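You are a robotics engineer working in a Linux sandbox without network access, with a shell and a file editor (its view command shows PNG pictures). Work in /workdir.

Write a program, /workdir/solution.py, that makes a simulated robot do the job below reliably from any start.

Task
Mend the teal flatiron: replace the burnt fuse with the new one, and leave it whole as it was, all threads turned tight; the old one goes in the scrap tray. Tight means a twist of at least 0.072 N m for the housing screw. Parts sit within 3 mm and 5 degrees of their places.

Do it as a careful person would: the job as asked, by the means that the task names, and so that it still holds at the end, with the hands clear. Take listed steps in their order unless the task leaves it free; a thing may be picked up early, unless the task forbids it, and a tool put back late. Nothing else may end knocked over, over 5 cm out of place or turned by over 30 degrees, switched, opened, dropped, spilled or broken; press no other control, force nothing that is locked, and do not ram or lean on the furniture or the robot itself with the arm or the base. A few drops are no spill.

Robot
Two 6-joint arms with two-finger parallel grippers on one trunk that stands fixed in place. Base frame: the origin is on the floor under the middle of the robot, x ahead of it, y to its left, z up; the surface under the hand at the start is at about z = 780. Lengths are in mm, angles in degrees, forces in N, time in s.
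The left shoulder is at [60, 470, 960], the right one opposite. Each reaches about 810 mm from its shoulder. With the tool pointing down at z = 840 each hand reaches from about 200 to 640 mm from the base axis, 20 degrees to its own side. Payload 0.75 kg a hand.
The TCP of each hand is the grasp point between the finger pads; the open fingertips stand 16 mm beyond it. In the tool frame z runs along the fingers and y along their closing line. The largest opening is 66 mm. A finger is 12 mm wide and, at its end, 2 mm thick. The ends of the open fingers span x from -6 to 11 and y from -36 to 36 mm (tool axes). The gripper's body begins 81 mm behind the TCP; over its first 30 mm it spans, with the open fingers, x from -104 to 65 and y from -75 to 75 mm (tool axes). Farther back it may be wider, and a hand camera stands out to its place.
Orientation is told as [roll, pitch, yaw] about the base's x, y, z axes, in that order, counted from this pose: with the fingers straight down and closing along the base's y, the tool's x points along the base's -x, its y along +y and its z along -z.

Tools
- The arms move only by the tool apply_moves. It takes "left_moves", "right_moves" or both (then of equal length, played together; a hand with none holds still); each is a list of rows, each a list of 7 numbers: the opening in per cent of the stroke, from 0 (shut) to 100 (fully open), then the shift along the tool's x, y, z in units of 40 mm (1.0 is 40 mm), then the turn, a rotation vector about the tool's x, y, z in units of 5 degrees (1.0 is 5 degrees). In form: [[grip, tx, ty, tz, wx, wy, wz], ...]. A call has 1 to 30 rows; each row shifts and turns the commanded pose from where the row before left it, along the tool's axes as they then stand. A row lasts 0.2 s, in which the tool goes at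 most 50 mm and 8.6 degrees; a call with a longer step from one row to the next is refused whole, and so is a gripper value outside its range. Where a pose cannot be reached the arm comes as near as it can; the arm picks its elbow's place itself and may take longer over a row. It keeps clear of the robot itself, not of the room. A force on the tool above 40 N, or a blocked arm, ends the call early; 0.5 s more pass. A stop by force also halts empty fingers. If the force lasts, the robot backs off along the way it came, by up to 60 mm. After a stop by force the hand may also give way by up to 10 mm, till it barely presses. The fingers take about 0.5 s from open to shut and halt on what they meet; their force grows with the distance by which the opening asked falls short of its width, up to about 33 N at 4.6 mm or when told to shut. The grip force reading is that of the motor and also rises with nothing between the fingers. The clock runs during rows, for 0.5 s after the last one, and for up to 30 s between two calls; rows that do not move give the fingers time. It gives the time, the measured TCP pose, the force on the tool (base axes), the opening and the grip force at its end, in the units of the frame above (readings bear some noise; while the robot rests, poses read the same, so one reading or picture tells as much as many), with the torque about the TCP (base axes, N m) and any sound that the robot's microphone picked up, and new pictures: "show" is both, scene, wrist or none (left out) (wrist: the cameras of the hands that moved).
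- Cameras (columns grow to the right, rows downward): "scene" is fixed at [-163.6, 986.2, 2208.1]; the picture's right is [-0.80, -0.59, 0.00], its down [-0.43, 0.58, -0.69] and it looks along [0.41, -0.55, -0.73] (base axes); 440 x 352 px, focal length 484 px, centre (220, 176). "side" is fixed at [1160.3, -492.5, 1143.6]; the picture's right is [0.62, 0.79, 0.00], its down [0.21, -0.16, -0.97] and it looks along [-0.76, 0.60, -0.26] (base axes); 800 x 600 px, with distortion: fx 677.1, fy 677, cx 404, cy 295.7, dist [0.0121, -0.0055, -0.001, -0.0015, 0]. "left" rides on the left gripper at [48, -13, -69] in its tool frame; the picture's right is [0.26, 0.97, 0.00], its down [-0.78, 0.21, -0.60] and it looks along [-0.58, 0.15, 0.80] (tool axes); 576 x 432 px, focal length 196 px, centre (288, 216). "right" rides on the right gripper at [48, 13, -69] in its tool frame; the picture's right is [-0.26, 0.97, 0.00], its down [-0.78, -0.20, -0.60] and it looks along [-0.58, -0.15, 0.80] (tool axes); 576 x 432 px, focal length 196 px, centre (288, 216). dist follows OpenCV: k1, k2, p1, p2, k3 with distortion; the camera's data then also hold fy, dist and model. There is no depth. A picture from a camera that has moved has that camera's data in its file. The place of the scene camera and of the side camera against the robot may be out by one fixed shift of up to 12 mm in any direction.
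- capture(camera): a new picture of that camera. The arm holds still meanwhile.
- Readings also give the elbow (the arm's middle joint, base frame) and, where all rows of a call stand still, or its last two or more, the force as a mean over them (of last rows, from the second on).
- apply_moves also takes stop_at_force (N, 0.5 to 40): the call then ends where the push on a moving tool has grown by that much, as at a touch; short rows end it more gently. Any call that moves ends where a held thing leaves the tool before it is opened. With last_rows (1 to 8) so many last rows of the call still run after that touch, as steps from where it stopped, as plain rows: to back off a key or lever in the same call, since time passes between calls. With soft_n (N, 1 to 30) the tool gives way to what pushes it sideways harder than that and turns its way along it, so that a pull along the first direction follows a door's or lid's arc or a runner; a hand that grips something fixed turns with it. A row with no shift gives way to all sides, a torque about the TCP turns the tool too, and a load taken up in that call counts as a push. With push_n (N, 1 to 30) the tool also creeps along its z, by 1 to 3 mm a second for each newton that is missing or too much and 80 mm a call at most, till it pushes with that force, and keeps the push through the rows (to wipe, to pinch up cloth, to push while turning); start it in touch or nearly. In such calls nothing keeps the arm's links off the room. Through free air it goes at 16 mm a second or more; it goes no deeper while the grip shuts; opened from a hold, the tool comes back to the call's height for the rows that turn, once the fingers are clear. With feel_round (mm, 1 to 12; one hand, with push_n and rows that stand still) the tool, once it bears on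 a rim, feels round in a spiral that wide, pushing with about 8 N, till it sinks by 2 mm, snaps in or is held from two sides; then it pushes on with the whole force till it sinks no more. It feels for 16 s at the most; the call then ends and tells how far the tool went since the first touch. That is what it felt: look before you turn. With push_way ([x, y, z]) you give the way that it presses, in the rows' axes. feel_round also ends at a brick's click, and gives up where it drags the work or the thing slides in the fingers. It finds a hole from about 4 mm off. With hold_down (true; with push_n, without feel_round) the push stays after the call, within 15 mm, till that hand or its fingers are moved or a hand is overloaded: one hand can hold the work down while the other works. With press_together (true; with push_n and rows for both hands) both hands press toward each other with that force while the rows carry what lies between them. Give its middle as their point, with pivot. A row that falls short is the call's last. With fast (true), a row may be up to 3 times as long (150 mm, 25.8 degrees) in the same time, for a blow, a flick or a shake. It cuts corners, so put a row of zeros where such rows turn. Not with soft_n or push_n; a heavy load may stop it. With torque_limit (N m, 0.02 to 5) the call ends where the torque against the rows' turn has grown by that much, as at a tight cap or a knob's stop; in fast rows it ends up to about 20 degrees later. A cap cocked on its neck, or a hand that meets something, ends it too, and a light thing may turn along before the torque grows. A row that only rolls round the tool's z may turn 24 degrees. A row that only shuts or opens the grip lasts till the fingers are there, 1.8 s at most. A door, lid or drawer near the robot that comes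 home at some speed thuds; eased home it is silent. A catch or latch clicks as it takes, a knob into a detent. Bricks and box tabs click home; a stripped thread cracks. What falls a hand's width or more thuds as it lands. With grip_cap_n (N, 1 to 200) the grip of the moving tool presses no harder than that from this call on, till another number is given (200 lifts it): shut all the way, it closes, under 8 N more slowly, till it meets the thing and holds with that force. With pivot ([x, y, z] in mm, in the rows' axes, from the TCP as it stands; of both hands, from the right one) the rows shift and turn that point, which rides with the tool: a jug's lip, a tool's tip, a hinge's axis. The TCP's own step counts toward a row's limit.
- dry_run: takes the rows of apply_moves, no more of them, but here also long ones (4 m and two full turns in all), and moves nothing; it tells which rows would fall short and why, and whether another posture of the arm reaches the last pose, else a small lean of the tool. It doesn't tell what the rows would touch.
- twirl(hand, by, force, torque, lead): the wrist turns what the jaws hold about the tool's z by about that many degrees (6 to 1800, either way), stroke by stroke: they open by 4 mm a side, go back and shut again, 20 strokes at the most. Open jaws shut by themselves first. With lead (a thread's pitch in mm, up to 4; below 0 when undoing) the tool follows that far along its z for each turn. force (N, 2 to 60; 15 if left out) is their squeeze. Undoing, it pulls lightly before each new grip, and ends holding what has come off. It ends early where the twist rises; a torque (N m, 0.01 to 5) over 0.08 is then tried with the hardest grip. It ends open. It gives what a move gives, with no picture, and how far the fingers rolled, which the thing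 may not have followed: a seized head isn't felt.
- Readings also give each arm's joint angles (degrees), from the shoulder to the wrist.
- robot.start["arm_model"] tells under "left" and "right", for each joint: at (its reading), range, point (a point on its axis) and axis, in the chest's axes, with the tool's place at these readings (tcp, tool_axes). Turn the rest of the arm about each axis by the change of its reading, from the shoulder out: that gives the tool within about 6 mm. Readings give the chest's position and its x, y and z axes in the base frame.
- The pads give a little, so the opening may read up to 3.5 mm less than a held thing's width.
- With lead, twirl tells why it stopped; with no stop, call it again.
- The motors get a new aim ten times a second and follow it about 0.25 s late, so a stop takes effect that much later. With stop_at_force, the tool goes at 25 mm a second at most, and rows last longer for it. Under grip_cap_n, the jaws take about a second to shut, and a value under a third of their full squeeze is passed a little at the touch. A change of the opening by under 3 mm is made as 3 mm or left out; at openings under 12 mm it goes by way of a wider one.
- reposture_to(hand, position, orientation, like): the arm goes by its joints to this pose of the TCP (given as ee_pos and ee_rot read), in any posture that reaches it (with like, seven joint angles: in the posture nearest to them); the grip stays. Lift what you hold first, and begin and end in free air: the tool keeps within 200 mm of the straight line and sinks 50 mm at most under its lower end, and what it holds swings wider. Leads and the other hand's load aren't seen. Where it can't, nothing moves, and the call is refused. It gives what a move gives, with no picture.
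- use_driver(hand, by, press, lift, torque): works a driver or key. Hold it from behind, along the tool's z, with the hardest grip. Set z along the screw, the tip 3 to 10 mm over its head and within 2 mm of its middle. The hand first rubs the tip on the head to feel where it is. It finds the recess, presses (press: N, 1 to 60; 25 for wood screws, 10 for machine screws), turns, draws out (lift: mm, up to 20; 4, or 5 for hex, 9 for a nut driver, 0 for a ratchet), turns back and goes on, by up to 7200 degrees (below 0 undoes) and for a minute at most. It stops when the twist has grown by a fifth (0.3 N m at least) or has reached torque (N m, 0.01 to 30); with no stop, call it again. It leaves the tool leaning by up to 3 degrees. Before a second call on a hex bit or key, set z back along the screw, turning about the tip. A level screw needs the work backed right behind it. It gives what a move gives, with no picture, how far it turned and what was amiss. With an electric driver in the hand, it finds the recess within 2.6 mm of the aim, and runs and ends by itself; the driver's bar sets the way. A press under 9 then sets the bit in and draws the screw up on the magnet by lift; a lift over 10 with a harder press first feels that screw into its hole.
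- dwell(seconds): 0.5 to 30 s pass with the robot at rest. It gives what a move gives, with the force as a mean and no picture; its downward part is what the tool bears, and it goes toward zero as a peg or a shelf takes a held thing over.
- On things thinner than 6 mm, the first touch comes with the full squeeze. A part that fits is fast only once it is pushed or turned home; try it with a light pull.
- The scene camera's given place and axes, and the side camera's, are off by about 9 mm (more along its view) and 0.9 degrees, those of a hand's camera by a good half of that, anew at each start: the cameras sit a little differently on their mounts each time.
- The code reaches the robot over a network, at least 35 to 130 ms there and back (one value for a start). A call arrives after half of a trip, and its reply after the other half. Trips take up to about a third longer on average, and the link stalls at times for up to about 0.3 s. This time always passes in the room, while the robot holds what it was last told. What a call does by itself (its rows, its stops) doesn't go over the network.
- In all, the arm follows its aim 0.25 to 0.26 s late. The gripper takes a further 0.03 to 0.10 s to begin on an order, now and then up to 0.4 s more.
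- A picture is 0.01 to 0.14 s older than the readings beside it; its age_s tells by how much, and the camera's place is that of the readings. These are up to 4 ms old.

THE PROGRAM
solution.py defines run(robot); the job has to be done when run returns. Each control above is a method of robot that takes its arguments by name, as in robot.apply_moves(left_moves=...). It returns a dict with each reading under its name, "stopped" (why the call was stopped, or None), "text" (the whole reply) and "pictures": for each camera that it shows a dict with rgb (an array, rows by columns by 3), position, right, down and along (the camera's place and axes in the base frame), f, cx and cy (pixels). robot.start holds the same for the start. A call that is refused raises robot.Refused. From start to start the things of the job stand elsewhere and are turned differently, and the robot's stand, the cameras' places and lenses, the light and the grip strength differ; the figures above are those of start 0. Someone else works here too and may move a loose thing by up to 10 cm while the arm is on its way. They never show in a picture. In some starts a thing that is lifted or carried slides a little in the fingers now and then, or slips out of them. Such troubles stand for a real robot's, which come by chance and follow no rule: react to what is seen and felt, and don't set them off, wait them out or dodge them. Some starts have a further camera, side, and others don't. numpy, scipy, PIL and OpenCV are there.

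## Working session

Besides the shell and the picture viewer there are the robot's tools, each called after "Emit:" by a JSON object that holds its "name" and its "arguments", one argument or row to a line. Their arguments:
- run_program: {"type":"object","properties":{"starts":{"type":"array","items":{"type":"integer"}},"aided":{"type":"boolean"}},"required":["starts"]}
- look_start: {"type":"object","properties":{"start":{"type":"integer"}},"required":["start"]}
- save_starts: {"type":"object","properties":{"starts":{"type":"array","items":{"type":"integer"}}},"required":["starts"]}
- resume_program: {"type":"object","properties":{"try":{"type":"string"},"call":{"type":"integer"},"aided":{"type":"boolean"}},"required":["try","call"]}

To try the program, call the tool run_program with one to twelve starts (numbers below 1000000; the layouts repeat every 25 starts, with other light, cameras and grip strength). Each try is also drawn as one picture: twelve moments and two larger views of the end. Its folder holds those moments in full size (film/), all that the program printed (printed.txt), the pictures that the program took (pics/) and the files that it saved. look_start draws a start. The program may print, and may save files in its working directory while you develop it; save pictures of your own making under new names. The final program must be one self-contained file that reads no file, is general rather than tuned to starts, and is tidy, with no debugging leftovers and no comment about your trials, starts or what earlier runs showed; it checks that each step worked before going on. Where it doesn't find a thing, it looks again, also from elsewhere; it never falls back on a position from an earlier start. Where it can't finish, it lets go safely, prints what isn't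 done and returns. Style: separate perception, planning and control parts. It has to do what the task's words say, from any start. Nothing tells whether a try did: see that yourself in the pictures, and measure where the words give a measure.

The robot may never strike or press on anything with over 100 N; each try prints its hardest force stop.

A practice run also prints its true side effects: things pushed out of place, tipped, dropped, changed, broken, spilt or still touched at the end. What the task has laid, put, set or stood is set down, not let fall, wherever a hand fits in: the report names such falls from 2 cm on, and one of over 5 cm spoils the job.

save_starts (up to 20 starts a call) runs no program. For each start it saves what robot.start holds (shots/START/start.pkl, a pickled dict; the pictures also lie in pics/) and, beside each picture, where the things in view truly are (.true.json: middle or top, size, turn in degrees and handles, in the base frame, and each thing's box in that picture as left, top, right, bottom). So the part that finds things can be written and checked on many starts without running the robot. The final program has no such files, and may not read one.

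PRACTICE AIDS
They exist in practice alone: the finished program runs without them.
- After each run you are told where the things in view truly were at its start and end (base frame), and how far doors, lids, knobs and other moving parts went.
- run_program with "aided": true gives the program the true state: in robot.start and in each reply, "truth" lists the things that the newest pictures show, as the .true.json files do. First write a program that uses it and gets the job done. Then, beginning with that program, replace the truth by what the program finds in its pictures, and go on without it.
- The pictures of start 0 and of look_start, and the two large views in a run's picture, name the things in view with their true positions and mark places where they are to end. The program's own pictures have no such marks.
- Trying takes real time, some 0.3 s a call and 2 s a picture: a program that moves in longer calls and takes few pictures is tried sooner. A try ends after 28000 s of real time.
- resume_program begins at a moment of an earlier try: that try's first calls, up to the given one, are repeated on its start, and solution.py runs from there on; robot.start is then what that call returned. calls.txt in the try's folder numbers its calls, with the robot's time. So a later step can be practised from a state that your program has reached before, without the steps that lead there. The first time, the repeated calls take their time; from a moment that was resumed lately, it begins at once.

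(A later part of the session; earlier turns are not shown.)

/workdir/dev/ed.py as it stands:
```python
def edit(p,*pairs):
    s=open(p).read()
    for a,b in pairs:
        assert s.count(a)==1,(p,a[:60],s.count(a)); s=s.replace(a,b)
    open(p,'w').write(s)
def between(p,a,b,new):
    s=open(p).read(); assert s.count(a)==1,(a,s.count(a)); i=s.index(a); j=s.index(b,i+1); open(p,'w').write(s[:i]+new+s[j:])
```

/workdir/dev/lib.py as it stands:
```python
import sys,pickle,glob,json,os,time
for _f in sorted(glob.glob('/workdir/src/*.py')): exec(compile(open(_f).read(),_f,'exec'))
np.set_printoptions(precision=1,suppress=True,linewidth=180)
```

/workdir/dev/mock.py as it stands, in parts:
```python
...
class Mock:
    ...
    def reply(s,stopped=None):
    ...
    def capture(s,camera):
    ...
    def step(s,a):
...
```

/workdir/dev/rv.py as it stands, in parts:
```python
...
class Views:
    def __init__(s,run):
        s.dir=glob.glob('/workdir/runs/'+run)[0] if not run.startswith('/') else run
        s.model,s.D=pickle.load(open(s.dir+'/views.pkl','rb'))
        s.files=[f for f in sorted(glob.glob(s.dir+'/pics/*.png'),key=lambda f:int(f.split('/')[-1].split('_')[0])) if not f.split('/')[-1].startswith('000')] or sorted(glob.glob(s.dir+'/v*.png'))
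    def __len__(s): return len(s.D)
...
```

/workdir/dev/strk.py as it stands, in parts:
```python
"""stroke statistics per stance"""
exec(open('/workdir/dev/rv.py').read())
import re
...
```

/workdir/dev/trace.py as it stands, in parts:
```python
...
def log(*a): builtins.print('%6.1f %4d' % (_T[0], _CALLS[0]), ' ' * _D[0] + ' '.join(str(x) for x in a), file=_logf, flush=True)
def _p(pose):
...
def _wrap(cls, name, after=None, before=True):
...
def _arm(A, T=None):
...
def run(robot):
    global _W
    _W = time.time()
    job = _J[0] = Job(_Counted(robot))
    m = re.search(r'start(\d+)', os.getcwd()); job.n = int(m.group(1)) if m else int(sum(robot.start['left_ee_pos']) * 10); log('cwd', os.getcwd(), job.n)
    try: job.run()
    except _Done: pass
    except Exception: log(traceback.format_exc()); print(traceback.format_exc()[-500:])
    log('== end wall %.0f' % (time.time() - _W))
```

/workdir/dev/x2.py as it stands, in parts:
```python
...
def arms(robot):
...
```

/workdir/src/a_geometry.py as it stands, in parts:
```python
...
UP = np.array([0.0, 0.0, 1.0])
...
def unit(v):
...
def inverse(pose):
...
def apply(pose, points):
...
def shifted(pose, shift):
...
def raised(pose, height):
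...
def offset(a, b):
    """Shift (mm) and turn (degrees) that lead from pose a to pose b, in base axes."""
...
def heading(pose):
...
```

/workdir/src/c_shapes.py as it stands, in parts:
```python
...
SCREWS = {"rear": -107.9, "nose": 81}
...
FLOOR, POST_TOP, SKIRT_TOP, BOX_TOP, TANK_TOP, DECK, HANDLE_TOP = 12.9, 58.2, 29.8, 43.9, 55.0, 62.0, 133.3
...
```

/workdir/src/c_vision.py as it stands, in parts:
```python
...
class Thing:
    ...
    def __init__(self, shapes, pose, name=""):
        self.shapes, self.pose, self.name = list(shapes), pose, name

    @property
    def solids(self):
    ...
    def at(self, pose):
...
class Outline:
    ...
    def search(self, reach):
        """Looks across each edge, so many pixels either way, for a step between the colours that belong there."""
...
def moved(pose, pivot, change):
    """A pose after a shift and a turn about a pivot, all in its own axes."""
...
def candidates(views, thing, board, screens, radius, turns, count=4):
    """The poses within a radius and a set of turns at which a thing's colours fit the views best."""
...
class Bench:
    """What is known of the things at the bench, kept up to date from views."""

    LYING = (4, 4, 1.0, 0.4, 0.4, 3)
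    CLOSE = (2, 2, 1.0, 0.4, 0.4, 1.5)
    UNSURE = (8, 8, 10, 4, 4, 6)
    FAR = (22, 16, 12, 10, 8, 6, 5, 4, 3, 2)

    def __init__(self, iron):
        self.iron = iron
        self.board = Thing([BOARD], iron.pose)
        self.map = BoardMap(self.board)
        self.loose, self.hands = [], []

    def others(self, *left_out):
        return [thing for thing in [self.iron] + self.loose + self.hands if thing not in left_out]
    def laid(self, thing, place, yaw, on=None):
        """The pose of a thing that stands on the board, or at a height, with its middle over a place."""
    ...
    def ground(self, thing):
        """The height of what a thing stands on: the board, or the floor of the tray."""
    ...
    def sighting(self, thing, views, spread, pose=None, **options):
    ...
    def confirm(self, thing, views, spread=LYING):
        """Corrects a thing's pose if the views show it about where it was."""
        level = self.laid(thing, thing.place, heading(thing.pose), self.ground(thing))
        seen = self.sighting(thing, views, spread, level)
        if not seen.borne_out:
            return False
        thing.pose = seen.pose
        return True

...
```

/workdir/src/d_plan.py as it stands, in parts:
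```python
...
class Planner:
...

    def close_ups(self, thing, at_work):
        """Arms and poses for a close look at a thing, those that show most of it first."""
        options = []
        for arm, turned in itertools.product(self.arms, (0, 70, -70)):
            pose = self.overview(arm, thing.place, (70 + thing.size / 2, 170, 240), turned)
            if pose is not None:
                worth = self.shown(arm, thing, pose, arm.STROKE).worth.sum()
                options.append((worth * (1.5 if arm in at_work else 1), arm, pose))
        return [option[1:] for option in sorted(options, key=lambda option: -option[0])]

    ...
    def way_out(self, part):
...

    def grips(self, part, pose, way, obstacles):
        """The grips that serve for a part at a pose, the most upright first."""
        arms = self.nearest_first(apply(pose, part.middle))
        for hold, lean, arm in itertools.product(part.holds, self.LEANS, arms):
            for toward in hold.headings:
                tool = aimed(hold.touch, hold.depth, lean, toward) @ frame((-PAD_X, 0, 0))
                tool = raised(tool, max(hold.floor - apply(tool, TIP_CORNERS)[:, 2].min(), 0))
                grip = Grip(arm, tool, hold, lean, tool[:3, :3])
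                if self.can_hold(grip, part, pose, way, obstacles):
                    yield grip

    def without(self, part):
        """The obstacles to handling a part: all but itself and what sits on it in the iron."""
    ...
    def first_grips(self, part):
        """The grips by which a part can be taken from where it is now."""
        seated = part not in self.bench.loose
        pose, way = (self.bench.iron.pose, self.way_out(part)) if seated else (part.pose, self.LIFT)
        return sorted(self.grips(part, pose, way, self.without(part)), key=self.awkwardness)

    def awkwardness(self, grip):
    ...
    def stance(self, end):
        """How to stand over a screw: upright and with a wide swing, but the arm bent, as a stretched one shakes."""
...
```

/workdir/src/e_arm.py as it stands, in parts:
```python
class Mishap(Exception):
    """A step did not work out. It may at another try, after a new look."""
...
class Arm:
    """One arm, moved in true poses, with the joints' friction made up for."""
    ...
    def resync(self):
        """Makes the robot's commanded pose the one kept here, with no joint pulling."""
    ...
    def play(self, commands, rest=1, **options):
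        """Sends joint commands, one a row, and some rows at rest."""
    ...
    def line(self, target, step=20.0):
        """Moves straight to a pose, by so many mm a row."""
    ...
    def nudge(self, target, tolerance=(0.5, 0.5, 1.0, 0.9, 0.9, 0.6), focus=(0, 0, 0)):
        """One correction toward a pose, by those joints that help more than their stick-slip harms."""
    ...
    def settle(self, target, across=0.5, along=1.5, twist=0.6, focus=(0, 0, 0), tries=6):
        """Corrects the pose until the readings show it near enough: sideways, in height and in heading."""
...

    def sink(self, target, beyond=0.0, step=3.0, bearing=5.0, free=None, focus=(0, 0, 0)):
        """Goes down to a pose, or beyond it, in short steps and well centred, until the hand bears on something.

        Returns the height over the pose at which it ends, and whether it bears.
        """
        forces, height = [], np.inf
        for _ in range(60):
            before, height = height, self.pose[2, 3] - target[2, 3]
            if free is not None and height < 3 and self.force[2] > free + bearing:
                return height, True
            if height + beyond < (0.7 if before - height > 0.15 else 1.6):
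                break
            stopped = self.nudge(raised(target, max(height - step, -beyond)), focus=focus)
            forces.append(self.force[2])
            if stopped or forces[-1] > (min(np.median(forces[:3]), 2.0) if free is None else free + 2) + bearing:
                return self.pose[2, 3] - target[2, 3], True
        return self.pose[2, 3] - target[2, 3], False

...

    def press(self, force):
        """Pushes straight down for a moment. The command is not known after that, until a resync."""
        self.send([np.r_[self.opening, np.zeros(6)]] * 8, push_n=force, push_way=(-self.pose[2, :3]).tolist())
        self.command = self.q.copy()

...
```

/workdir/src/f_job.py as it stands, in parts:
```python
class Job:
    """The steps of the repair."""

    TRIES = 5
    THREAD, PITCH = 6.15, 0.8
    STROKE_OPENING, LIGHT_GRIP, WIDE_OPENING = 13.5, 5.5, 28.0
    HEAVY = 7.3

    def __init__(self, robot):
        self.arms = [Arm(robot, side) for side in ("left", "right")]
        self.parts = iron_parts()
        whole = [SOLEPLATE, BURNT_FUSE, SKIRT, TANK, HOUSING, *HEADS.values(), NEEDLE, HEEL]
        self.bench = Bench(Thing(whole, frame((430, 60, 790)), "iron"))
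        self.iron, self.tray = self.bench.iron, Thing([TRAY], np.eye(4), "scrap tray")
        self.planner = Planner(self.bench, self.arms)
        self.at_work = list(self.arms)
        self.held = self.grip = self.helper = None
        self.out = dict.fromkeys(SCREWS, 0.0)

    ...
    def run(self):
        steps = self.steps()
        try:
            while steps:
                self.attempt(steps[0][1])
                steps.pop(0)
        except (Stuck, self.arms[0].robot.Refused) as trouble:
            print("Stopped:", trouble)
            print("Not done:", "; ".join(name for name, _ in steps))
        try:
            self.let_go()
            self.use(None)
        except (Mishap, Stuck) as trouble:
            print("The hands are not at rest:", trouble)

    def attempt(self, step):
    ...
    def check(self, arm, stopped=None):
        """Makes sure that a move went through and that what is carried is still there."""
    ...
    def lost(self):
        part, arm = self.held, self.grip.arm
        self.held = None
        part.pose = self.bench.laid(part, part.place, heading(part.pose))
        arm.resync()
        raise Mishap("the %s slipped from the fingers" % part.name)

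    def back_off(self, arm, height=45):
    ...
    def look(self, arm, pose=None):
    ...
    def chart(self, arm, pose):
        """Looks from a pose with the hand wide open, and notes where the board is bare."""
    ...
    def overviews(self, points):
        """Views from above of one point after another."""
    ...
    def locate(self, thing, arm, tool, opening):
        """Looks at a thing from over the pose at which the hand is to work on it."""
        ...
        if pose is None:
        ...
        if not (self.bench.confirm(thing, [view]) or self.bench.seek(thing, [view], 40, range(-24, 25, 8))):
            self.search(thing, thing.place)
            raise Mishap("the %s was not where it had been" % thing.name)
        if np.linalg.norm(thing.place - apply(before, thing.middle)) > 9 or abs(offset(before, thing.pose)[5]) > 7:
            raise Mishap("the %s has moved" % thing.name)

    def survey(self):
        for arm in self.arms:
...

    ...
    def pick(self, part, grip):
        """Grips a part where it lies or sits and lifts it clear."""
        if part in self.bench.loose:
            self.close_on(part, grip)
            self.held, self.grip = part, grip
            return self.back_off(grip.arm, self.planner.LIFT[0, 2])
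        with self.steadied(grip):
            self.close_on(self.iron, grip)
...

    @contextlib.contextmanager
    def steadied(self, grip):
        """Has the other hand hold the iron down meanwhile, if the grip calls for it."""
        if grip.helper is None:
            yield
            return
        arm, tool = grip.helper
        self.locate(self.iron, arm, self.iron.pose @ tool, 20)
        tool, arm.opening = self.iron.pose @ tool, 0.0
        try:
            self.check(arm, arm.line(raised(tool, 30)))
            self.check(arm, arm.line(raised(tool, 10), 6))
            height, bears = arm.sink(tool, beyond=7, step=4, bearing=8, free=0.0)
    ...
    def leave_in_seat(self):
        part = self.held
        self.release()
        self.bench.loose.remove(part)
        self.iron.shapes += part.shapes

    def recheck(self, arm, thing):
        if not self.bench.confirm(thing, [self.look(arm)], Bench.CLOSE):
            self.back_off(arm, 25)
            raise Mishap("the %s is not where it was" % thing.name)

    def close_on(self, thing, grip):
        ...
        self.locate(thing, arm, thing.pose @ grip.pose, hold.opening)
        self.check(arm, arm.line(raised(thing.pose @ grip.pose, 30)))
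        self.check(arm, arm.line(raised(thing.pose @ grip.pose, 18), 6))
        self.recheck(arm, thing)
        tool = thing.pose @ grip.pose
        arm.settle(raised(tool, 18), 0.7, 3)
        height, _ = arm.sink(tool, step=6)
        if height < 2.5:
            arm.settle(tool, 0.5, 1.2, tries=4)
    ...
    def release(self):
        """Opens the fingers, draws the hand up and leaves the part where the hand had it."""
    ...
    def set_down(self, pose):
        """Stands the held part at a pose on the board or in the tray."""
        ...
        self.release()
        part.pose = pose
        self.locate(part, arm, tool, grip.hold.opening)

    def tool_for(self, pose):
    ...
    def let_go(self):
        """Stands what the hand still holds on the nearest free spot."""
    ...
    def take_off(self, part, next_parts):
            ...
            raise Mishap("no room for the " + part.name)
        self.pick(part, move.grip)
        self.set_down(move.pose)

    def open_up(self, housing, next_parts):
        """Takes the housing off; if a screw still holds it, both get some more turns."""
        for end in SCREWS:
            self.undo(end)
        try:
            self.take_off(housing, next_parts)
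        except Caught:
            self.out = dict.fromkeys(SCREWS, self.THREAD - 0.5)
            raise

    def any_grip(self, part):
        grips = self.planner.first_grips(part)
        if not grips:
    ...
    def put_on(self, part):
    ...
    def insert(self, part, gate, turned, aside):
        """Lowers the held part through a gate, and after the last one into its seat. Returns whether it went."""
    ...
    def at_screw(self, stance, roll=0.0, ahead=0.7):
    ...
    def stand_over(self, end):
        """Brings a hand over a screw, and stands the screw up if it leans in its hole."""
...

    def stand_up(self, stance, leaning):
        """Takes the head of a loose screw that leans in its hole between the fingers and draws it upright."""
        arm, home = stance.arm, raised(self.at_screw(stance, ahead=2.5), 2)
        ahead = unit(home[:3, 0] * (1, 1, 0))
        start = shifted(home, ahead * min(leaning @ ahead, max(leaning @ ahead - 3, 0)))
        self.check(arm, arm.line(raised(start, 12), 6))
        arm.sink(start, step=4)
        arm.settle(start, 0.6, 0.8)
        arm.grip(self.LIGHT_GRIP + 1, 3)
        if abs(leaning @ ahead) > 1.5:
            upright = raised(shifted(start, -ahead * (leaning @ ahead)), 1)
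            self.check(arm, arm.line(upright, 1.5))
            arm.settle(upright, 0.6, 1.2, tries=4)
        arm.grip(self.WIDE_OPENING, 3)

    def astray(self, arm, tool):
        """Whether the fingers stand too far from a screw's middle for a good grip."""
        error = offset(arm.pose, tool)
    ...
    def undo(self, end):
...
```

```bash
cd /workdir; for r in 058_start137:415 058_start148:381; do n=${r#*:}; r=${r%:*}; echo $r; grep -n "take the housing off" runs/$r/log.txt | head -1; awk -v a=$(grep -n "take the housing off" runs/$r/log.txt | head -1 | cut -d: -f1) 'NR>=a+12 && NR<=a+36' runs/$r/log.txt | cut -c1-190; done; python3 dev/tr.py 058_start137 housing,needle,soleplate 900 960 | cut -c1-250;  python3 dev/tr.py 058_start148 housing,needle,soleplate 850 900 | cut -c1-250; python3 dev/tr.py 058_start135 skirt,soleplate 1100 1200 | cut -c1-250; python3 dev/tr.py 057_start112 skirt,soleplate 1400 1500 | cut -c1-250
```

```text
058_start137
384: 898.8  390 == take the housing off wall 1559
 920.6  401    VIEW 58 left 
 920.6  401    sight iron q0.89 n196 d [-0.1  0.2  0.3 -0.3  0.1 -0.1] sd [0.3 0.1 0.2 0.1 0.2 0.1]
 921.8  402    <settle [412.3 112.4 930.6] e[ 0.6 -0.4  0.9 -0.4 -0.3  0.2] F[ 3.6 -4.4  0.3] tz -0.011 gap 45.9 
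 925.7  406    <sink [-0.44,False] [411.7 113.  911.2] e[ 0.1  0.3 -0.4  0.4  0.5 -0.1] F[-0.2  1.2 -0.3] tz 0.010 gap 45.9 
 925.7  406    <settle [411.7 113.  911.2] e[ 0.1  0.3 -0.4  0.4  0.5 -0.1] F[-0.2  1.2 -0.3] tz 0.010 gap 45.9 
 927.0  407    <grip [0,3] [411.7 113.2 911. ]  F[0.6 0.5 5.1] tz 0.021 gap 29.5 
 927.0  407   >draw_out housing grip(left lean 0 w 29.5 hd -0)
 929.2  409     VIEW 59 left housing [402, 133, 888] y91.0 t1| screw [405, 25, 863] y12.0 t1| screw [402, 214, 865] y-118.0 t1| needle [403, 187, 855] y95.0 t1| soleplate [405, 119, 822] y91
 929.2  409     sight housing q0.83 n170 d [ 0.4 -1.1  0.2 -0.6 -0.8  0.2] sd [0.3 0.1 0.2 0.1 0.2 0.1]
 929.2  409    <weigh_up [ 0.6 -0.2 -0.4  0.8 -0.6 -0.2] F[ 0.6  0.  -4.6] 
 931.0  410    TEXT stopped in row 6 (left hand): the held thing left the tool; the commanded pose is now the measured one
 931.0  410    !! [] stopped in row 6 (left hand): the held thing left the tool; the commanded pose is now the measured one F [ 0.2  0.3 -2.1]
 931.0  410    >lost
 931.7  411     ** Mishap the housing slipped from the fingers
 931.7  411 == take the housing off wall 1607
 934.5  413  <travel left [408.5 113.4 960.7] e[-0.7 -0.1 -1.1  0.3  0.5 -0.1] F[-0.1 -0.6 -0.5] tz -0.000 gap 45.5 
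 934.5  414  VIEW 60 left housing [404, 132, 874] y90.0 t0| screw [408, 24, 857] y23.0 t37| screw [404, 214, 855] y-133.0 t0| needle [403, 186, 844] y104.0 t4
 934.5  414  sight housing q0.25 n140 d [-2.2  3.3  0.4  0.   0.5  1. ] sd [1.5 0.4 0.9 0.4 0.4 0.5]
 934.5  414  seek housing False
 934.5  414  >search housing [408.9 133.9 833.5]
 939.5  416   <travel left [ 360.9  241.5 1028.7] e[ 1.4 -1.4  0.4 -0.1 -0.4 -0.1] F[ 1.2 -1.9 -0.1] tz 0.020 gap 65.5 
 939.5  417   VIEW 61 left 
 939.5  417   cands ['0.29 [399.  83.]', '0.29 [429.  73.]', '0.26 [409.  93.]', '0.25 [409. 163.]']
 944.9  419   <travel left [458.1 135.7 966.7] e[-1.6  2.6 -1.6  0.2  0.3  0.1] F[-0.2 -0.8 -1.2] tz -0.010 gap 65.5 
 944.9  420   VIEW 62 left 
058_start148
350: 843.9  376 == take the housing off wall 1448
 867.3  387    VIEW 52 left 
 867.3  387    sight iron q0.88 n187 d [ 0.2 -0.2  0.3 -0.1  0.   0. ] sd [0.2 0.1 0.2 0.1 0.2 0.1]
 869.4  389    <settle [364.   69.7 929.9] e[-0.1 -0.3 -2.2 -0.1  0.2  0. ] F[ 3.7 -4.5  0.5] tz 0.009 gap 45.7 
 872.4  392    <sink [-0.98,False] [364.   69.7 913.1] e[-0.1 -0.3 -1.  -0.1  0.3  0. ] F[-2.4  2.8 -0.3] tz -0.011 gap 45.7 
 872.4  392    <settle [364.   69.7 913.1] e[-0.1 -0.3 -1.  -0.1  0.3  0. ] F[-2.4  2.8 -0.3] tz -0.011 gap 45.7 
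 873.7  393    <grip [0,3] [364.4  69.9 912.9]  F[-3.8  4.3  0.8] tz -0.049 gap 29.5 
 873.7  393   >draw_out housing grip(left lean 0 w 29.5 hd -0)
 875.9  395     VIEW 53 left housing [353, 86, 889] y92.0 t1| screw [356, -22, 864] y-106.0 t1| screw [351, 166, 866] y-178.0 t1| needle [352, 139, 856] y96.0 t0| soleplate [355, 70, 822] y9
 875.9  395     sight housing q0.84 n162 d [ 0.1 -0.7  1.3 -0.1 -0.3 -0.1] sd [0.3 0.1 0.2 0.1 0.2 0.1]
 875.9  395    <weigh_up [ 0.6 -0.2 -1.4  0.3 -0.1  0.1] F[-0.6  0.5 -5.9] 
 877.9  396    TEXT stopped in row 7 (left hand): the held thing left the tool; the commanded pose is now the measured one
 877.9  396    !! [] stopped in row 7 (left hand): the held thing left the tool; the commanded pose is now the measured one F [-0.4 -0.2 -1.8]
 877.9  396    >lost
 878.6  397     ** Mishap the housing slipped from the fingers
 878.6  397 == take the housing off wall 1498
 881.7  399  <travel left [ 362.8   72.2 1004.7] e[-0.4  0.5  0.5  0.1  0.1 -0.1] F[ 0.  -0.2  0.4] tz 0.060 gap 45.7 
 881.7  400  VIEW 54 left housing [354, 84, 874] y92.0 t0| screw [357, -26, 856] y-109.0 t32| screw [353, 163, 856] y-174.0 t31| needle [353, 138, 843] y111.0 t0
 881.7  400  sight housing q0.46 n144 d [-0.4 13.6  0.8  0.1 -0.1 -0.9] sd [0.7 0.2 0.9 0.3 0.4 0.4]
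 881.7  400  seek housing False
 881.7  400  >search housing [362.4  92.  835.9]
 886.1  402   <travel left [ 411.9  198.8 1029. ] e[ 0.8 -1.  -1.8 -0.1 -0.1 -0.2] F[-1.3  1.1 -1.1] tz 0.010 gap 65.9 
 886.1  403   VIEW 55 left 
 886.1  403   cands ['0.33 [351.  50.]', '0.30 [391.  40.]', '0.29 [581. 250.]', '0.29 [581. 240.]']
 893.3  405   <travel left [ 311.8   89.1 1029.3] e[-0.5  0.6 -1.4  0.4  0.  -0.2] F[ 0.6 -1.5  1.4] tz 0.020 gap 65.9 
 893.3  406   VIEW 56 left 
v56 911  housing [406, 132, 874] y91.0 t0 | screw [407, 25, 855] y6.0 t0 | screw [405, 214, 855] y-113.0 t0 | needle [405, 187, 843] y95.0 t0
v57 918  soleplate [406, 118, 822] y91.0 t0
v59 929 housing housing [402, 133, 888] y91.0 t1 | screw [405, 25, 863] y12.0 t1 | screw [402, 214, 865] y-118.0 t1 | needle [403, 187, 855] y95.0 t1 | soleplate [405, 119, 822] y91.0 t0
v60 934  housing [404, 132, 874] y90.0 t0 | screw [408, 24, 857] y23.0 t37 | screw [404, 214, 855] y-133.0 t0 | needle [403, 186, 844] y104.0 t4
v50 858  housing [355, 83, 874] y92.0 t0 | screw [357, -24, 855] y-114.0 t0 | screw [352, 164, 855] y-175.0 t0 | needle [353, 137, 843] y96.0 t0 | soleplate [355, 69, 822] y92.0 t0
v53 876 housing housing [353, 86, 889] y92.0 t1 | screw [356, -22, 864] y-106.0 t1 | screw [351, 166, 866] y-178.0 t1 | needle [352, 139, 856] y96.0 t0 | soleplate [355, 70, 822] y91.0 t0
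v54 882  housing [354, 84, 874] y92.0 t0 | screw [357, -26, 856] y-109.0 t32 | screw [353, 163, 856] y-174.0 t31 | needle [353, 138, 843] y111.0 t0
v73 1114  skirt [482, 271, 811] y30.0 t0 | soleplate [356, 24, 822] y91.0 t0
v76 1145  skirt [480, 273, 811] y30.0 t0
v78 1165 skirt skirt [354, 37, 887] y91.0 t0
v79 1179 skirt skirt [355, 38, 857] y91.0 t0
v80 1195 skirt skirt [356, 37, 855] y91.0 t0
v113 1412  skirt [421, 351, 810] y0.0 t0 | soleplate [404, 118, 822] y90.0 t0
v116 1445  soleplate [405, 118, 822] y90.0 t0
v119 1466  skirt [420, 354, 810] y0.0 t0
v121 1484 skirt skirt [405, 132, 886] y90.0 t1
```

```bash
cd /workdir
cat > dev/tmp.py <<'E'
import sys; sys.path.insert(0,'dev')
from ed import *
J='src/f_job.py'; V='src/c_vision.py'; A='src/e_arm.py'; P='src/d_plan.py'
edit(V,
('''        self.shapes, self.pose, self.name = list(shapes), pose, name
''','''        self.shapes, self.pose, self.name = list(shapes), pose, name
        self.askew = False
'''),
('''        level = self.laid(thing, thing.place, heading(thing.pose), self.ground(thing))
        seen = self.sighting(thing, views, spread, level)
''','''        level = self.laid(thing, thing.place, heading(thing.pose), self.ground(thing))
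        seen = self.sighting(thing, views, spread, thing.pose if thing.askew else level)
'''))
s=open(V).read()
s+='''
    def seek_fallen(self, thing, views, seats):
        """Searches the views for a thing that has dropped: into a seat, on the board, or askew on something."""
        def fitted(pose, views, reaches):
            pose = self.sighting(thing, views, self.FALLEN, pose, reaches=reaches).pose
            return self.sighting(thing, views, self.FALLEN, pose, reaches=(3, 2))

        def merit(seen):
            return seen.quality * seen.count / (seen.count + thing.fewest_edges)

        turns = range(-60, 61, 12) if thing.size > 100 else thing.headings
        guesses = list(seats)
        for height in (0, 18, 36, 58):
            level = self.laid(thing, thing.place, heading(thing.pose), self.board.pose[2, 3] + height)
            guesses += [pose for _, pose in candidates(views, thing.at(level), self.board, [], 110, turns, 2)]
        best = max((fitted(pose, views, (12, 9, 6, 4)) for pose in guesses), key=merit, default=None)
        for angle in (12, 25, 25) if best else ():
            if best.quality < 0.65:
                tilts = [(0, 0, 0, side * angle * x, side * angle * y, 0) for side in (1, -1) for x, y in ((1, 0), (0, 0.6))]
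                best = max([best] + [fitted(moved(best.pose, thing.middle, np.array(tilt)), views, (12, 9, 6, 4))
                                     for tilt in tilts], key=merit)
        if best is None or not best.borne_out or best.count < thing.fewest_edges:
            return False
        thing.pose = best.pose
        gap = offset(best.pose, self.laid(thing, thing.place, heading(best.pose), self.ground(thing)))
        thing.askew = bool(abs(gap[2]) > 3 or np.linalg.norm(gap[3:5]) > 2.5 + 100 / thing.size)
        return True
'''
open(V,'w').write(s)
edit(V,('''    UNSURE = (8, 8, 10, 4, 4, 6)
''','''    UNSURE = (8, 8, 10, 4, 4, 6)
    FALLEN = (10, 10, 12, 12, 9, 10)
'''))
edit(A,
('''    def sink(self, target, beyond=0.0, step=3.0, bearing=5.0, free=None, focus=(0, 0, 0)):''',
 '''    def sink(self, target, beyond=0.0, step=3.0, bearing=5.0, free=None, focus=(0, 0, 0), up=UP):'''),
('''self.nudge(raised(target, max(height - step, -beyond)), focus=focus)''','''self.nudge(shifted(target, up / up[2] * max(height - step, -beyond)), focus=focus)'''),
('''    def press(self, force):''','''    @contextlib.contextmanager
    def pinching(self, force):
        """Keeps the fingers closing with a small force meanwhile, and then opens them as before."""
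        opening, self.opening = self.opening, 0.0
        try:
            self.play([], 10, grip_cap_n=force)
            yield
        finally:
            self.opening = opening
            self.play([], 4, grip_cap_n=200)

    def press(self, force):'''))
edit(J,
('TRIES = 5','TRIES = 8'),
('13.5, 5.5, 28.0','13.5, 5.5, 30.0'),
('''        self.held = self.grip = self.helper = None
''','''        self.held = self.grip = self.helper = self.fallen = None
        self.parked = []
'''),
('''                self.let_go()
                return step()
''','''                self.let_go()
                self.recover()
                return step()
'''),
('''        self.held = None
        part.pose = self.bench.laid(part, part.place, heading(part.pose))
        arm.resync()
''','''        self.held, self.fallen = None, part
        self.back_off(arm)
'''),
('''            self.search(thing, thing.place)
            raise Mishap("the %s was not where it had been" % thing.name)
''','''            if thing in self.parts.values():
                self.fallen = thing
            else:
                self.search(thing, thing.place)
            raise Mishap("the %s is not where it had been" % thing.name)
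'''),
('''    def survey(self):''','''    def recover(self):
        """Finds a part that has slipped or been moved. It may be back in its seat, or lie askew."""
        part, iron = self.fallen, self.iron
        if part is None:
            return
        below = part.place * (1, 1, 0) + iron.place * UP
        views = list(self.overviews([(below, turned) for turned in (0, 70, -70)]))
        seats = part.seats(iron.pose)
        if not self.bench.seek_fallen(part, views, seats):
            part.pose, part.askew = self.bench.laid(part, below, heading(part.pose)), False
            self.search(part, below)
        self.fallen = None
        self.parked = [other for other in self.parked if other is not part]
        gaps = [np.abs(offset(part.pose, seat)) for seat in seats]
        if not part.snap and any((gap < (9, 9, 3, 2, 2, 5)).all() for gap in gaps):
            self.count_as_seated(part)
        self.bench.confirm(iron, views)

    def survey(self):'''),
('''            self.held, self.grip = part, grip
            return self.back_off(grip.arm, self.planner.LIFT[0, 2])
''','''            height = self.planner.way_up(part)[-1, 2]
            self.held, self.grip, part.askew = part, grip, False
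            return self.back_off(grip.arm, height)
'''),
('''        part = self.held
        self.release()
        self.bench.loose.remove(part)
        self.iron.shapes += part.shapes
''','''        part = self.held
        self.release()
        self.count_as_seated(part)

    def count_as_seated(self, part):
        part.askew = False
        self.bench.loose.remove(part)
        self.iron.shapes += part.shapes
'''),
('''        self.check(arm, arm.line(raised(thing.pose @ grip.pose, 30)))
        self.check(arm, arm.line(raised(thing.pose @ grip.pose, 18), 6))
        self.recheck(arm, thing)
        tool = thing.pose @ grip.pose
        arm.settle(raised(tool, 18), 0.7, 3)
        height, _ = arm.sink(tool, step=6)
''','''        up = thing.pose[:3, 2] if thing.askew else UP
        self.check(arm, arm.line(shifted(thing.pose @ grip.pose, 30 * up)))
        self.check(arm, arm.line(shifted(thing.pose @ grip.pose, 18 * up), 6))
        self.recheck(arm, thing)
        tool = thing.pose @ grip.pose
        arm.settle(shifted(tool, 18 * up), 0.7, 3)
        height, _ = arm.sink(tool, step=6, up=up)
'''),
('''        part.pose = pose
        self.locate(part, arm, tool, grip.hold.opening)
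''','''        part.pose = pose
        self.locate(part, arm, tool, grip.hold.opening)
'''),
('''        if part in self.bench.loose:
            grip = self.any_grip(part)
            return self.locate(part, grip.arm, part.pose @ grip.pose, grip.hold.opening)
        later =''','''        if part in self.parked:
            grip = self.any_grip(part)
            return self.locate(part, grip.arm, part.pose @ grip.pose, grip.hold.opening)
        later ='''),
('''        self.pick(part, move.grip)
        self.set_down(move.pose)

    def open_up''','''        self.pick(part, move.grip)
        self.parked.append(part)
        self.set_down(move.pose)

    def open_up'''),
)
between(J,'    def open_up(','    def any_grip(','''    def open_up(self, housing, next_parts):
        """Takes the housing off. If a screw holds it, or it drops back, both screws are seen to again."""
        for end in () if housing in self.bench.loose else SCREWS:
            self.undo(end)
        try:
            self.take_off(housing, next_parts)
        except Mishap as mishap:
            if self.fallen or isinstance(mishap, Caught):
                self.out = dict.fromkeys(SCREWS, self.THREAD + (1.0 if self.fallen else -0.5))
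            raise

''')
between(J,'    def stand_up(','    def astray(','''    def stand_up(self, stance, leaning):
        """Pinches the head of a loose screw that leans in its hole, and draws it up and over the hole.

        If the closing fingers swing it round instead, it is left so for another look.
        """
        arm, upright = stance.arm, raised(self.at_screw(stance, ahead=2.5), 0.8)
        ahead = unit(upright[:3, 0] * (1, 1, 0))
        along, across = leaning @ ahead, abs(np.cross(ahead, leaning)[2])
        start = shifted(upright, ahead * min(along, max(along - 3, 0)))
        self.check(arm, arm.line(raised(start, 12), 6))
        arm.sink(start, step=4)
        arm.settle(start, 0.6, 0.8)
        with arm.pinching(self.PINCH):
            for share, rise in self.ARC if arm.gap > 10 or across < 3 else ():
                arm.settle(shifted(start, rise * UP - share * along * ahead), 0.6, 0.7, tries=2 + 2 * (share == 1))

''')
edit(J,('''    HEAVY = 7.3
''','''    HEAVY, PINCH = 7.3, 2.0
    ARC = (0.25, 2.0), (0.6, 3.5), (1, 4.0), (1, 1.5)
'''))
edit(P,('''    def grips(self, part, pose, way, obstacles):''','''    def way_up(self, part):
        """The shifts by which a part is lifted from where it is now."""
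        if part not in self.bench.loose:
            return self.way_out(part)
        lowest = apply(part.pose, part.corners)[:, 2].min() - self.bench.board.pose[2, 3]
        return np.array([UP * max(POST_TOP + 10 - lowest, 30)]) if part.askew else self.LIFT

    def grips(self, part, pose, way, obstacles):'''),
('''        seated = part not in self.bench.loose
        pose, way = (self.bench.iron.pose, self.way_out(part)) if seated else (part.pose, self.LIFT)
        return sorted(self.grips(part, pose, way, self.without(part)), key=self.awkwardness)
''','''        pose = (part if part in self.bench.loose else self.bench.iron).pose
        return sorted(self.grips(part, pose, self.way_up(part), self.without(part)), key=self.awkwardness)
'''))
E
python3 dev/tmp.py; bash dev/build.sh dev/trace.py; cat dev/mk2.sh; sed -n 1,60p dev/mock.py | cut -c1-170
```

```text
2360 solution.py
#!/bin/bash
# mock runs, two at a time; prints a digest
cd /workdir; printf '%s\n' "$@" | xargs -P2 -I{} sh -c 'timeout 900 python3 dev/mock.py {} > /tmp/m_$(echo {} | cut -d" " -f1) 2>&1'
for a in "$@"; do n=${a%% *}; echo "--- $a"; cut -c1-200 /tmp/m_$n | tail -8; grep -e '== end' -e '\*\*' -e 'MOCK [oesuj]' mock/$n/log.txt | cut -c1-230 | sed 's/np.float64//g;s/: True//g' | tail -${TAIL:-12}; done
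"""kinematic mock: python3 dev/mock.py START [until] -> mock/START/log.txt"""
import sys,os,pickle,json,glob
os.environ['OMP_NUM_THREADS']='1'; os.environ['OPENBLAS_NUM_THREADS']='1'
N=int(sys.argv[1]); os.makedirs('/workdir/mock/%d'%N,exist_ok=True); os.chdir('/workdir/mock/%d'%N)
for _f in sorted(glob.glob('/workdir/src/*.py'))+['/workdir/dev/trace.py']+os.environ.get('EXTRA','').split(): exec(compile(open(_f).read(),_f,'exec'))
cv2.setNumThreads(1)
rng=np.random.default_rng(N)
EVENTS=[a for a in sys.argv[2:] if ':' in a]
_UNTIL=next((a for a in sys.argv[2:] if ':' not in a),None)
class MArm: pass
class Mock:
    class Refused(Exception): pass
    def __init__(s):
        st=pickle.load(open('/workdir/shots/%d/start.pkl'%(N%25),'rb')); s.t=0
        T={}
        for c in ('scene','left','right','side'):
            f='/workdir/shots/%d/pics/000_%s.true.json'%(N%25,c)
            if os.path.exists(f):
                for t in json.load(open(f))['things']: T.setdefault(t['name'],t)
        X,Y,_=T['black skirt']['centre']; s.iron=frame((X,Y,792),turn([0,0,90])); s.home=s.iron.copy()
        s.parts=iron_parts(); s.seated={k:k!='new fuse' for k in s.parts}
        def lay(th,t): return frame((t['centre'][0],t['centre'][1],792),turn([0,0,t['yaw']]))@frame(-np.r_[th.middle[:2],th.foot])
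        f=s.parts['new fuse']; f.pose=lay(f,T['new fuse'])
        s.tray=Thing([TRAY],np.eye(4)); s.tray.pose=lay(s.tray,T['scrap tray'])
        s.extra=[Thing([Shape(Solid((40,40,44),box((-100,0),16,(0,31))),Solid(STEEL,box((0,100),3,(5,11))))],np.eye(4)),Thing([Shape(Solid(BROWN,box((-30,30),18,(0,8))))]
        s.extra[0].pose=lay(s.extra[0],T.get('cross screwdriver',{'centre':(X-55,Y-280),'yaw':-90})); s.extra[1].pose=lay(s.extra[1],{'centre':(X+130,Y-198),'yaw':90})
        s.table=Thing([Shape(Solid((40,45,65),box((-900,900),(-600,400),(-30,-12))))],s.home)
        s.out={'rear':0.0,'nose':0.0}; s.held=None; s.arms={}; s.sounds=[]; s.needle_in=True; s.worst={}
        for side in('left','right'):
            a=MArm(); a.side=side; a.chain=Chain(st['arm_model'][side],np.array([0,0,960.]))
            a.q=a.chain.joints_of(st[side+'_joint angles']); a.cmd=a.chain.forward(a.q); p=a.pic=st['pictures'][side]
            cam=frame(p['position'],Rotation.from_matrix(np.array([p['right'],p['down'],p['along']]).T).as_matrix())
            a.cal=Calibration(a.chain,inverse(pose_of_reading(st[side+'_ee_pos'],st[side+'_ee_rot']))@cam); a.cal.values=rng.normal(size=21)*Calibration.SPREAD*.7
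            a.gap=a.opening=66.; a.fz=0; a.on=None; a.free=a.q.copy(); s.arms[side]=a
        s.start=dict(st); s.start.update(s.reply())
    def reply(s,stopped=None):
        r={'stopped':stopped,'time_s':round(s.t,1),'text':''.join('heard: %s\n'%x for x in s.sounds)}; s.sounds=[]
        for k,a in s.arms.items():
            p=a.chain.forward(a.q); j=np.zeros(7); j[Chain.USED]=a.q*a.chain.signs
            r.update({k+'_ee_pos':p[:3,3].round(1).tolist(),k+'_ee_rot':Rotation.from_matrix(p[:3,:3]@TOOL_DOWN).as_euler('xyz',degrees=True).round(1).tolist(),k+'_joint 
                k+'_force':(rng.normal(size=3)*.6+(0,0,a.fz)).round(1).tolist(),k+'_ft_torque':[0,0,0],k+'_finger_gap':round(a.gap,1),k+'_finger_force':0.})
        return r
    def body(s):
        return Thing([SOLEPLATE]+[p.shapes[0] for k,p in s.parts.items() if s.seated[k] and (k!='needle' or s.seated['housing'])],s.iron)
    def things(s):
        h=s.parts['housing']; top=s.iron if s.seated['housing'] else h.pose
        return [s.body(),s.tray,*s.extra]+[p for k,p in s.parts.items() if not s.seated[k]]+([] if s.seated['housing'] else [Thing([NEEDLE],top)])+[Thing([HEADS[e]],raise
    def capture(s,camera):
        a=s.arms[camera]; v=View(a.pic,a.cal,a.q,a.gap); px=v.pixel_grid(1)
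        d,c,l,o=cast(v.eye,v.rays(px),s.things()+v.fingers+[Thing([BOARD],s.home),s.table]); c=c*l[:,None]; c[o<0]=170
        im=cv2.GaussianBlur(c.reshape(576,432,3).transpose(1,0,2).astype(np.float32),(0,0),.6)*(1.05,1,.93)+rng.normal(size=(432,576,3))*2
        s.t+=.1; truth=[{'name':'soleplate','centre':apply(s.iron,(0,0,0)).round(1).tolist(),'yaw':round(heading(s.iron),1),'tilt':0}]+[{'name':k,'centre':p.place.round(1
        return {'pictures':{camera:dict(a.pic,rgb=im.clip(0,255).astype(np.uint8))},'truth':truth}
    def support(s,part,pose):
        """height of the part's origin at which it bears, and the seat if it is that"""
        for seat in part.seats(s.iron):
            d=np.linalg.norm((apply(pose,part.middle)-apply(seat,part.middle))[:2]); yaw=abs(offset(pose,seat)[5])
            if d<5 and yaw<20 or d<14 and part.size>50 and yaw<20:
                ok=(d<1.2 and yaw<(4 if part.size<50 else 1.2)) or s.inside
                s.inside=ok and pose[2,3]<seat[2,3]+part.gates[0].height-.2
```

```bash
cd /workdir; cat > dev/e47.py <<'E'

# experiment: toppled screws (some starts) and forced drops (others)
_LIMIT = 4700
_SLIP = [None, 0.0]
_follow = Arm.follow
def _follow2(self, path):
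    J = _J[0]
    if _SLIP[0] and J.held is _SLIP[0] and J.grip.arm is self:
        pts = np.array([self.pose[:3, 3]] + [self.calibration.tool(q)[:3, 3] for q in path]); run_ = np.cumsum(np.linalg.norm(np.diff(pts, axis=0), axis=1))
        if run_[-1] > _SLIP[1]:
            k = int(np.argmax(run_ > _SLIP[1])); a = self.q if k == 0 else path[k - 1]; before = run_[k - 1] if k else 0
            _follow(self, list(path[:k]) + [a + (path[k] - a) * (_SLIP[1] - before) / (run_[k] - before)])
            part = J.held; _SLIP[0] = None
            log('DROP', part.name, 'from', offset(J.iron.pose, self.pose @ inverse(J.grip.pose)))
            self.grip(J.grip.hold.width + 5, 3); p = self.pose; J.held = None; self.line(raised(p, 20)); self.grip(0, 4); J.held = part; truth(J, part.name, 'screw', 'needle', 'soleplate')
            return 'stopped: the held thing left the tool'
        _SLIP[1] -= run_[-1]
    return _follow(self, path)
Arm.follow = _follow2
def truth(J, *names):
    T = J.arms[0].robot.capture(camera='scene').get('truth') or []
    T = [t for t in T if any(n in t['name'] for n in names) and 'driver' not in t['name'] and 'centre' in t and t['centre'][0] < 760]
    log('TRUE', ' | '.join('%s %s y%s t%s' % (t['name'].split()[-1], [round(x) for x in t['centre']], t.get('yaw'), t.get('tilt')) for t in T)); return T
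def screw_truth(J, end):
    at = apply(J.iron.pose, (SCREWS[end], 0, DECK)); T = [t for t in truth(J, 'screw') if np.linalg.norm(np.array(t['centre'])[:2] - at[:2]) < 30 and t['centre'][2] > 845]
    return T[0].get('tilt') if T else None
ARCS = {'mid': ((0.25, 2.0), (0.6, 3.5), (1, 4.0), (1, 1.5)), 'high': ((0.15, 2.8), (0.5, 5.0), (1, 5.5), (1, 2.0)), 'low': ((0.5, 1.5), (1, 2.2))}
_su = Job.stand_up
def _su2(self, stance, leaning):
    name = _RNG.choice(['mid', 'mid', 'high', 'low']); self.ARC, self.PINCH = ARCS[name], float(_RNG.choice([1.5, 4]))
    t0 = screw_truth(self, stance.end); ahead = unit(self.at_screw(stance)[:3, 0] * (1, 1, 0)); p0 = self.iron.pose
    _su(self, stance, leaning); t1 = screw_truth(self, stance.end)
    log('CURE', stance.end, name, self.PINCH, 'lean', stance.lean, 'along %.1f across %.1f' % (leaning @ ahead, np.cross(ahead, leaning)[2]), 'gap', _GAP[0], 'tilt', t0, '->', t1)
Job.stand_up = _su2
_GAP = [0]; _pin = Arm.pinching
@contextlib.contextmanager
def _pin2(self, force):
    with _pin(self, force):
        _GAP[0] = [self.gap]; log('pinch', force, _arm(self), 'ff', self.reply[self.side + '_finger_force'])
        yield
        _GAP[0].append(self.gap)
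Arm.pinching = _pin2
_wrap(Job, 'recover', lambda s, a, r: '', False); _wrap(Bench, 'seek_fallen', lambda s, a, r: '%s %s %s askew %s' % (r, a[0].place, _p(a[0].pose), a[0].askew))
def topple(J):
    housing = J.parts['housing']; grip = J.any_grip(housing); arm = grip.arm
    if _RNG.random() < 0.25:
        _SLIP[:] = housing, _RNG.uniform(22, 42)
        try: J.pick(housing, grip)
        except Mishap: J.recover()
        if J.held: _SLIP[0] = None; J.arms[0].robot; arm.sink(J.iron.pose @ grip.pose, step=5); J.leave_in_seat()
        if housing in J.bench.loose: J.attempt(lambda: J.put_on(housing))
        return
    J.close_on(J.iron, grip); start = arm.pose; a = _RNG.uniform(0, 6.283); d = 2.0 * np.array([np.cos(a), np.sin(a), 0])
    arm.line(raised(start, 14), 3); arm.settle(shifted(raised(start, 13), d), .4, 1.2); arm.sink(shifted(raised(start, 4), d)); arm.sink(start, beyond=2, bearing=4)
    arm.resync(); arm.grip(46, 3); J.back_off(arm)
_st47 = Job.steps
def _st47b(self):
    global _RNG
    _RNG = np.random.default_rng(self.n); J = self; S = _st47(self); P = self.parts
    def cure(end):
        t = screw_truth(J, end); log('START', end, t)
        if t is None or t >= 15:
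            for _ in range(2):
                try: J.back_off(J.stand_over(end).arm, 25); break
                except Mishap: pass
            log('RESULT', end, t, '->', screw_truth(J, end))
    def dropped(name, f, p):
        first = [True]
        def g():
            if first[0]: _SLIP[:] = (P[name], _RNG.uniform(35, 125)) if _RNG.random() < p else (None, 0); log('== x', name, _SLIP[1], 'wall %.0f' % (time.time() - _W))
            first[0] = False; f(); truth(J, name, 'soleplate')
        return name, g
    if self.n % 25 in (8, 17, 22, 3, 12, 0, 5):
        return S[:5] + [('t', lambda: (log('== topple wall %.0f' % (time.time() - _W)), topple(J))), ('n', lambda: cure('nose')), ('r', lambda: cure('rear'))] * 30
    def off(name, rest):
        if P[name] not in J.bench.loose: J.parked = [p for p in J.parked if p is not P[name]]
        J.take_off(P[name], [P[n] for n in rest])
    on = lambda n, p: dropped(n, lambda: J.put_on(P[n]), p); of = lambda n, r, p: dropped(n, lambda: off(n, r), p)
    return (S[:6] + [of('tank', ['skirt'], 1), of('skirt', [], 1), dropped('burnt fuse', S[8][1], .6), on('new fuse', .6), on('skirt', .4), of('skirt', [], 1), on('skirt', 0), on('tank', .4),
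                     of('tank', [], 1), on('tank', 0), on('housing', .7), S[13], S[14]])
Job.steps = _st47b
E
python3 - <<'E'
import sys; sys.path.insert(0,'dev')
from ed import *
edit('dev/rv.py',("if not f.split('/')[-1].startswith('000')]","if not f.split('/')[-1].startswith('000') and 'scene' not in f.split('/')[-1]]"))
edit('dev/mock.py',("    def capture(s,camera):\n","    def capture(s,camera):\n        if camera=='scene': return {}\n"))
E
sed -n 60,140p dev/mock.py | cut -c1-200 | grep -n "def \|EVENTS" ; EXTRA=/workdir/dev/e47.py; export EXTRA; (timeout 330 python3 dev/mock.py 151 > /tmp/m1 2>&1 &  timeout 330 python3 dev/mock.py 150 > /tmp/m2 2>&1; wait); tail -5 /tmp/m1 /tmp/m2; grep -e == -e '\*\*' -e DROP -e seek_fallen mock/151/log.txt | tail -22 | cut -c1-200;  grep -e == -e '\*\*' -e DROP -e seek_fallen mock/150/log.txt | tail -12 | cut -c1-200
```

```text
6:    def step(s,a):
48:    def apply_moves(s,left_moves=None,right_moves=None,push_n=None,**k):
59:    def reposture_to(s,hand,position,orientation,like):
   0.0    0 == find the iron, the new fuse and the scrap tray wall 0
 147.6   79 == take the heel rest off wall 60
 222.8  131 == free the needle wall 74
 271.4  166 == undo the nose screw wall 80
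 459.3  252 == undo the rear screw wall 100
 651.0  339 == take the housing off wall 116
 699.3  375 == x tank 108.69505464200932 wall 133
 724.3  392   DROP tank from [ 23.3  35.1  69.8   1.9  -1.  -15.8]
 730.5  398    ** Mishap the tank slipped from the fingers
 749.6  407  >seek_fallen tank [v59,v60] [[394.9  -5.3 788.3] y91.1 t0.0]
 749.6  407  <seek_fallen False [413.8  15.7 919.9] [418.1  30.  877.5] y75.3 t2.1 askew False (cpu 3.6)
 860.7  469   ** Stuck the tank is nowhere to be seen
 866.0  471 == end wall 173
 996.4  615     ** Mishap the skirt slipped from the fingers
1012.2  624  >seek_fallen skirt [v92,v93,v94] [[463.7  42.  788.4] y89.9 t0.0]
1012.2  624  <seek_fallen True [463.8  42.7 813.5] [463.8  41.9 788.4] y89.9 t0.1 askew True (cpu 4.2)
1052.3  657 == x skirt 0 wall 212
1094.5  697 == x tank 0 wall 217
1139.1  736 == x tank 77.85404036024246 wall 222
1164.7  753   DROP tank from [ 2.3 14.1 68.   0.2  0.1 -4. ]
1170.9  759    ** Mishap the tank slipped from the fingers
1176.9  762  >seek_fallen tank [v111] [[463.7  41.8 788.5] y89.9 t0.1]
1176.9  762  <seek_fallen False [465.   42.5 919.2] [465.8  56.  876.3] y85.8 t0.3 askew False (cpu 2.4)
1265.5  807   ** Stuck the tank is nowhere to be seen
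1270.0  809 == end wall 249tail: option used in invalid context -- 5
```

```bash
cd /workdir; python3 - <<'E'
import sys; sys.path.insert(0,'dev')
from ed import *
edit('dev/trace.py',(r"r'start(\d+)'",r"r'(?:start|mock/)(\d+)'"))
edit('src/f_job.py',('''        below = part.place * (1, 1, 0) + iron.place * UP
        views = list(self.overviews([(below, turned) for turned in (0, 70, -70)]))
''','''        board = self.bench.board.pose[2, 3]
        foot = np.clip(part.pose[2, 3] + part.foot, board, board + POST_TOP)
        part.pose = self.bench.laid(part, part.place, heading(part.pose), foot)
        views = [self.chart(arm, pose) for arm, pose in self.planner.close_ups(part, self.at_work, 160)[:3]]
'''),('''            part.pose, part.askew = self.bench.laid(part, below, heading(part.pose)), False
            self.search(part, below)
''','''            part.pose, part.askew = self.bench.laid(part, part.place, heading(part.pose)), False
            self.search(part, part.place)
'''))
edit('src/d_plan.py',('''    def close_ups(self, thing, at_work):''','''    def close_ups(self, thing, at_work, nearest=0):'''),
('''(70 + thing.size / 2, 170, 240), turned)''','''(max(70 + thing.size / 2, nearest), 170, 240), turned)'''))
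edit('src/c_vision.py',('''        turns = range(-60, 61, 12) if thing.size > 100 else thing.headings
        guesses = list(seats)
        for height in (0, 18, 36, 58):
''','''        if not views:
            return False
        turns = range(-60, 61, 12) if thing.size > 100 else thing.headings
        guesses = list(seats)
        for height in (0, 18, 36, POST_TOP):
'''),('''key=merit, default=None)
        for angle in (12, 25, 25) if best else ():''','''key=merit)
        for angle in (12, 25, 25):'''),('''        if best is None or not best.borne_out''','''        if not best.borne_out'''))
E
sed -n 65,106p dev/mock.py | cut -c1-220
```

```text
    def step(s,a):
        if a.chain.stretch(a.cmd)>a.chain.upper+a.chain.fore-.2: log('MOCK unreachable command',a.chain.stretch(a.cmd))
        c=a.chain.solve(a.cmd); c[5]=a.q[5]+wrap(c[5]-a.q[5]); neg=Arm.LEADS[1].copy(); neg[1]+=Arm.SHOULDER_LOAD*np.hypot(*(a.cmd[:2,3]-a.chain.shoulder[:2]))/500
        if (c<a.chain.low).any() or (c>a.chain.high).any(): log('MOCK joint limit',c)
        n=rng.normal(size=6)*Arm.JUMP*.5; before=a.cal.tool(a.q)
        a.free=np.where(c-a.free>Arm.LEADS[0],c-Arm.LEADS[0]+abs(n),np.where(c-a.free<neg,c-neg-abs(n),a.free)); tool=a.cal.tool(a.free); depth=0
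        tip=apply(inverse(s.iron)@tool,TIP_CORNERS); mid=tip.mean(0)
        if s.held and s.held[0] is a:
            _,part,g=s.held; pose=tool@g; z,seat=s.support(part,pose); depth=z-pose[2,3]
        elif s.seated['housing']:
            if any(np.hypot(mid[0]-x,mid[1])<12 for x in SCREWS.values()): depth=DECK-tip[:,2].min()
            if -80<mid[0]<10 and abs(mid[1])<9 and a.gap<10: depth=HANDLE_TOP-tip[:,2].min()
            if np.hypot(mid[0]-NEEDLE_X,mid[1])<6 and a.gap<15: depth=NEEDLE.high[2]+2*(not s.needle_in)-tip[:,2].min()
        a.fz=1.6*max(depth,0); a.q=a.cal.joints(raised(tool,depth)) if depth>0 else a.free.copy(); tool=a.cal.tool(a.q)
        if s.held and s.held[0] is a: part.pose=tool@g
        if a.on in s.out: s.out[a.on]=np.clip(s.out[a.on]-turn_of(before[:3,:3].T@tool[:3,:3])[2]*.8,-13,6.2*360)
        if a.opening>a.gap:
            a.on=None; a.gap=a.opening
            if s.held and s.held[0] is a:
                s.held=None; z,seat=s.support(part,part.pose); log('MOCK release',part.name,'fall %.1f'%(part.pose[2,3]-z),'seated' if seat is not None else '')
                if seat is not None: s.seated[part.name]=True
                else: part.pose=frame(np.r_[part.place[:2],z+part.foot],turn([0,0,heading(part.pose)]))@frame(-np.r_[part.middle[:2],part.foot])
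        elif a.opening<a.gap and a.on is None:
            a.gap=a.opening
            for e,x in SCREWS.items():
                h=apply(inverse(tool)@s.iron,(x,0,DECK+1.6+max(s.out[e],0)/450))
                if s.seated['housing'] and abs(h[1])<4 and -3.5<h[0]<9 and h[2]<19 and tip[:,2].min()<DECK+3+s.out[e]/450 and a.opening<7.5: a.on=e; a.gap=7.5
            for k,p in s.parts.items():
                pose=s.iron if s.seated[k] else p.pose
                for h in p.holds:
                    d=apply(inverse(tool)@pose,h.touch)-(PAD_X,0,h.depth); across=abs((inverse(pose)@tool)[1,1])>.7
                    if a.on is None and np.linalg.norm(d)<5 and a.opening<h.width and (across==(h.headings[0]==0) or k=='needle'):
                        log('MOCK grasp',k,d); a.on=k; a.gap=h.width
                        if k=='needle': s.needle_in=False; s.sounds.append('pop'); continue
                        if k=='housing' and min(s.out.values())<6.19*360: log('MOCK screws not free',s.out)
                        s.sounds+=['pop']*(s.seated[k] and k in('heel rest','burnt fuse')); s.inside=s.seated[k]; s.seated[k]=False; p.pose=pose; s.held=a,p,inverse(tool)@pose@frame(rng.normal(size=3)*.3*(not s.inside))
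        load=[s.held[1]] if s.held and s.held[0] is a and not s.inside else []
        obst=[t for t in s.things() if not(s.held and t is s.held[1]) and t.shapes[0] not in HEADS.values()]
        key=tuple((tool[:3,3]//8).tolist())
        if key not in s.worst:
            c=s.worst[key]=clearance(hand_of(tool,a.gap),obst,3); c2=clearance(load,[t for t in obst if t.shapes!=[NEEDLE]],3)
            if c<-2.5 or c2<-2.5 and a.fz==0: log('MOCK overlap hand %.1f load %.1f at'%(c,c2),tool[:3,3])
```

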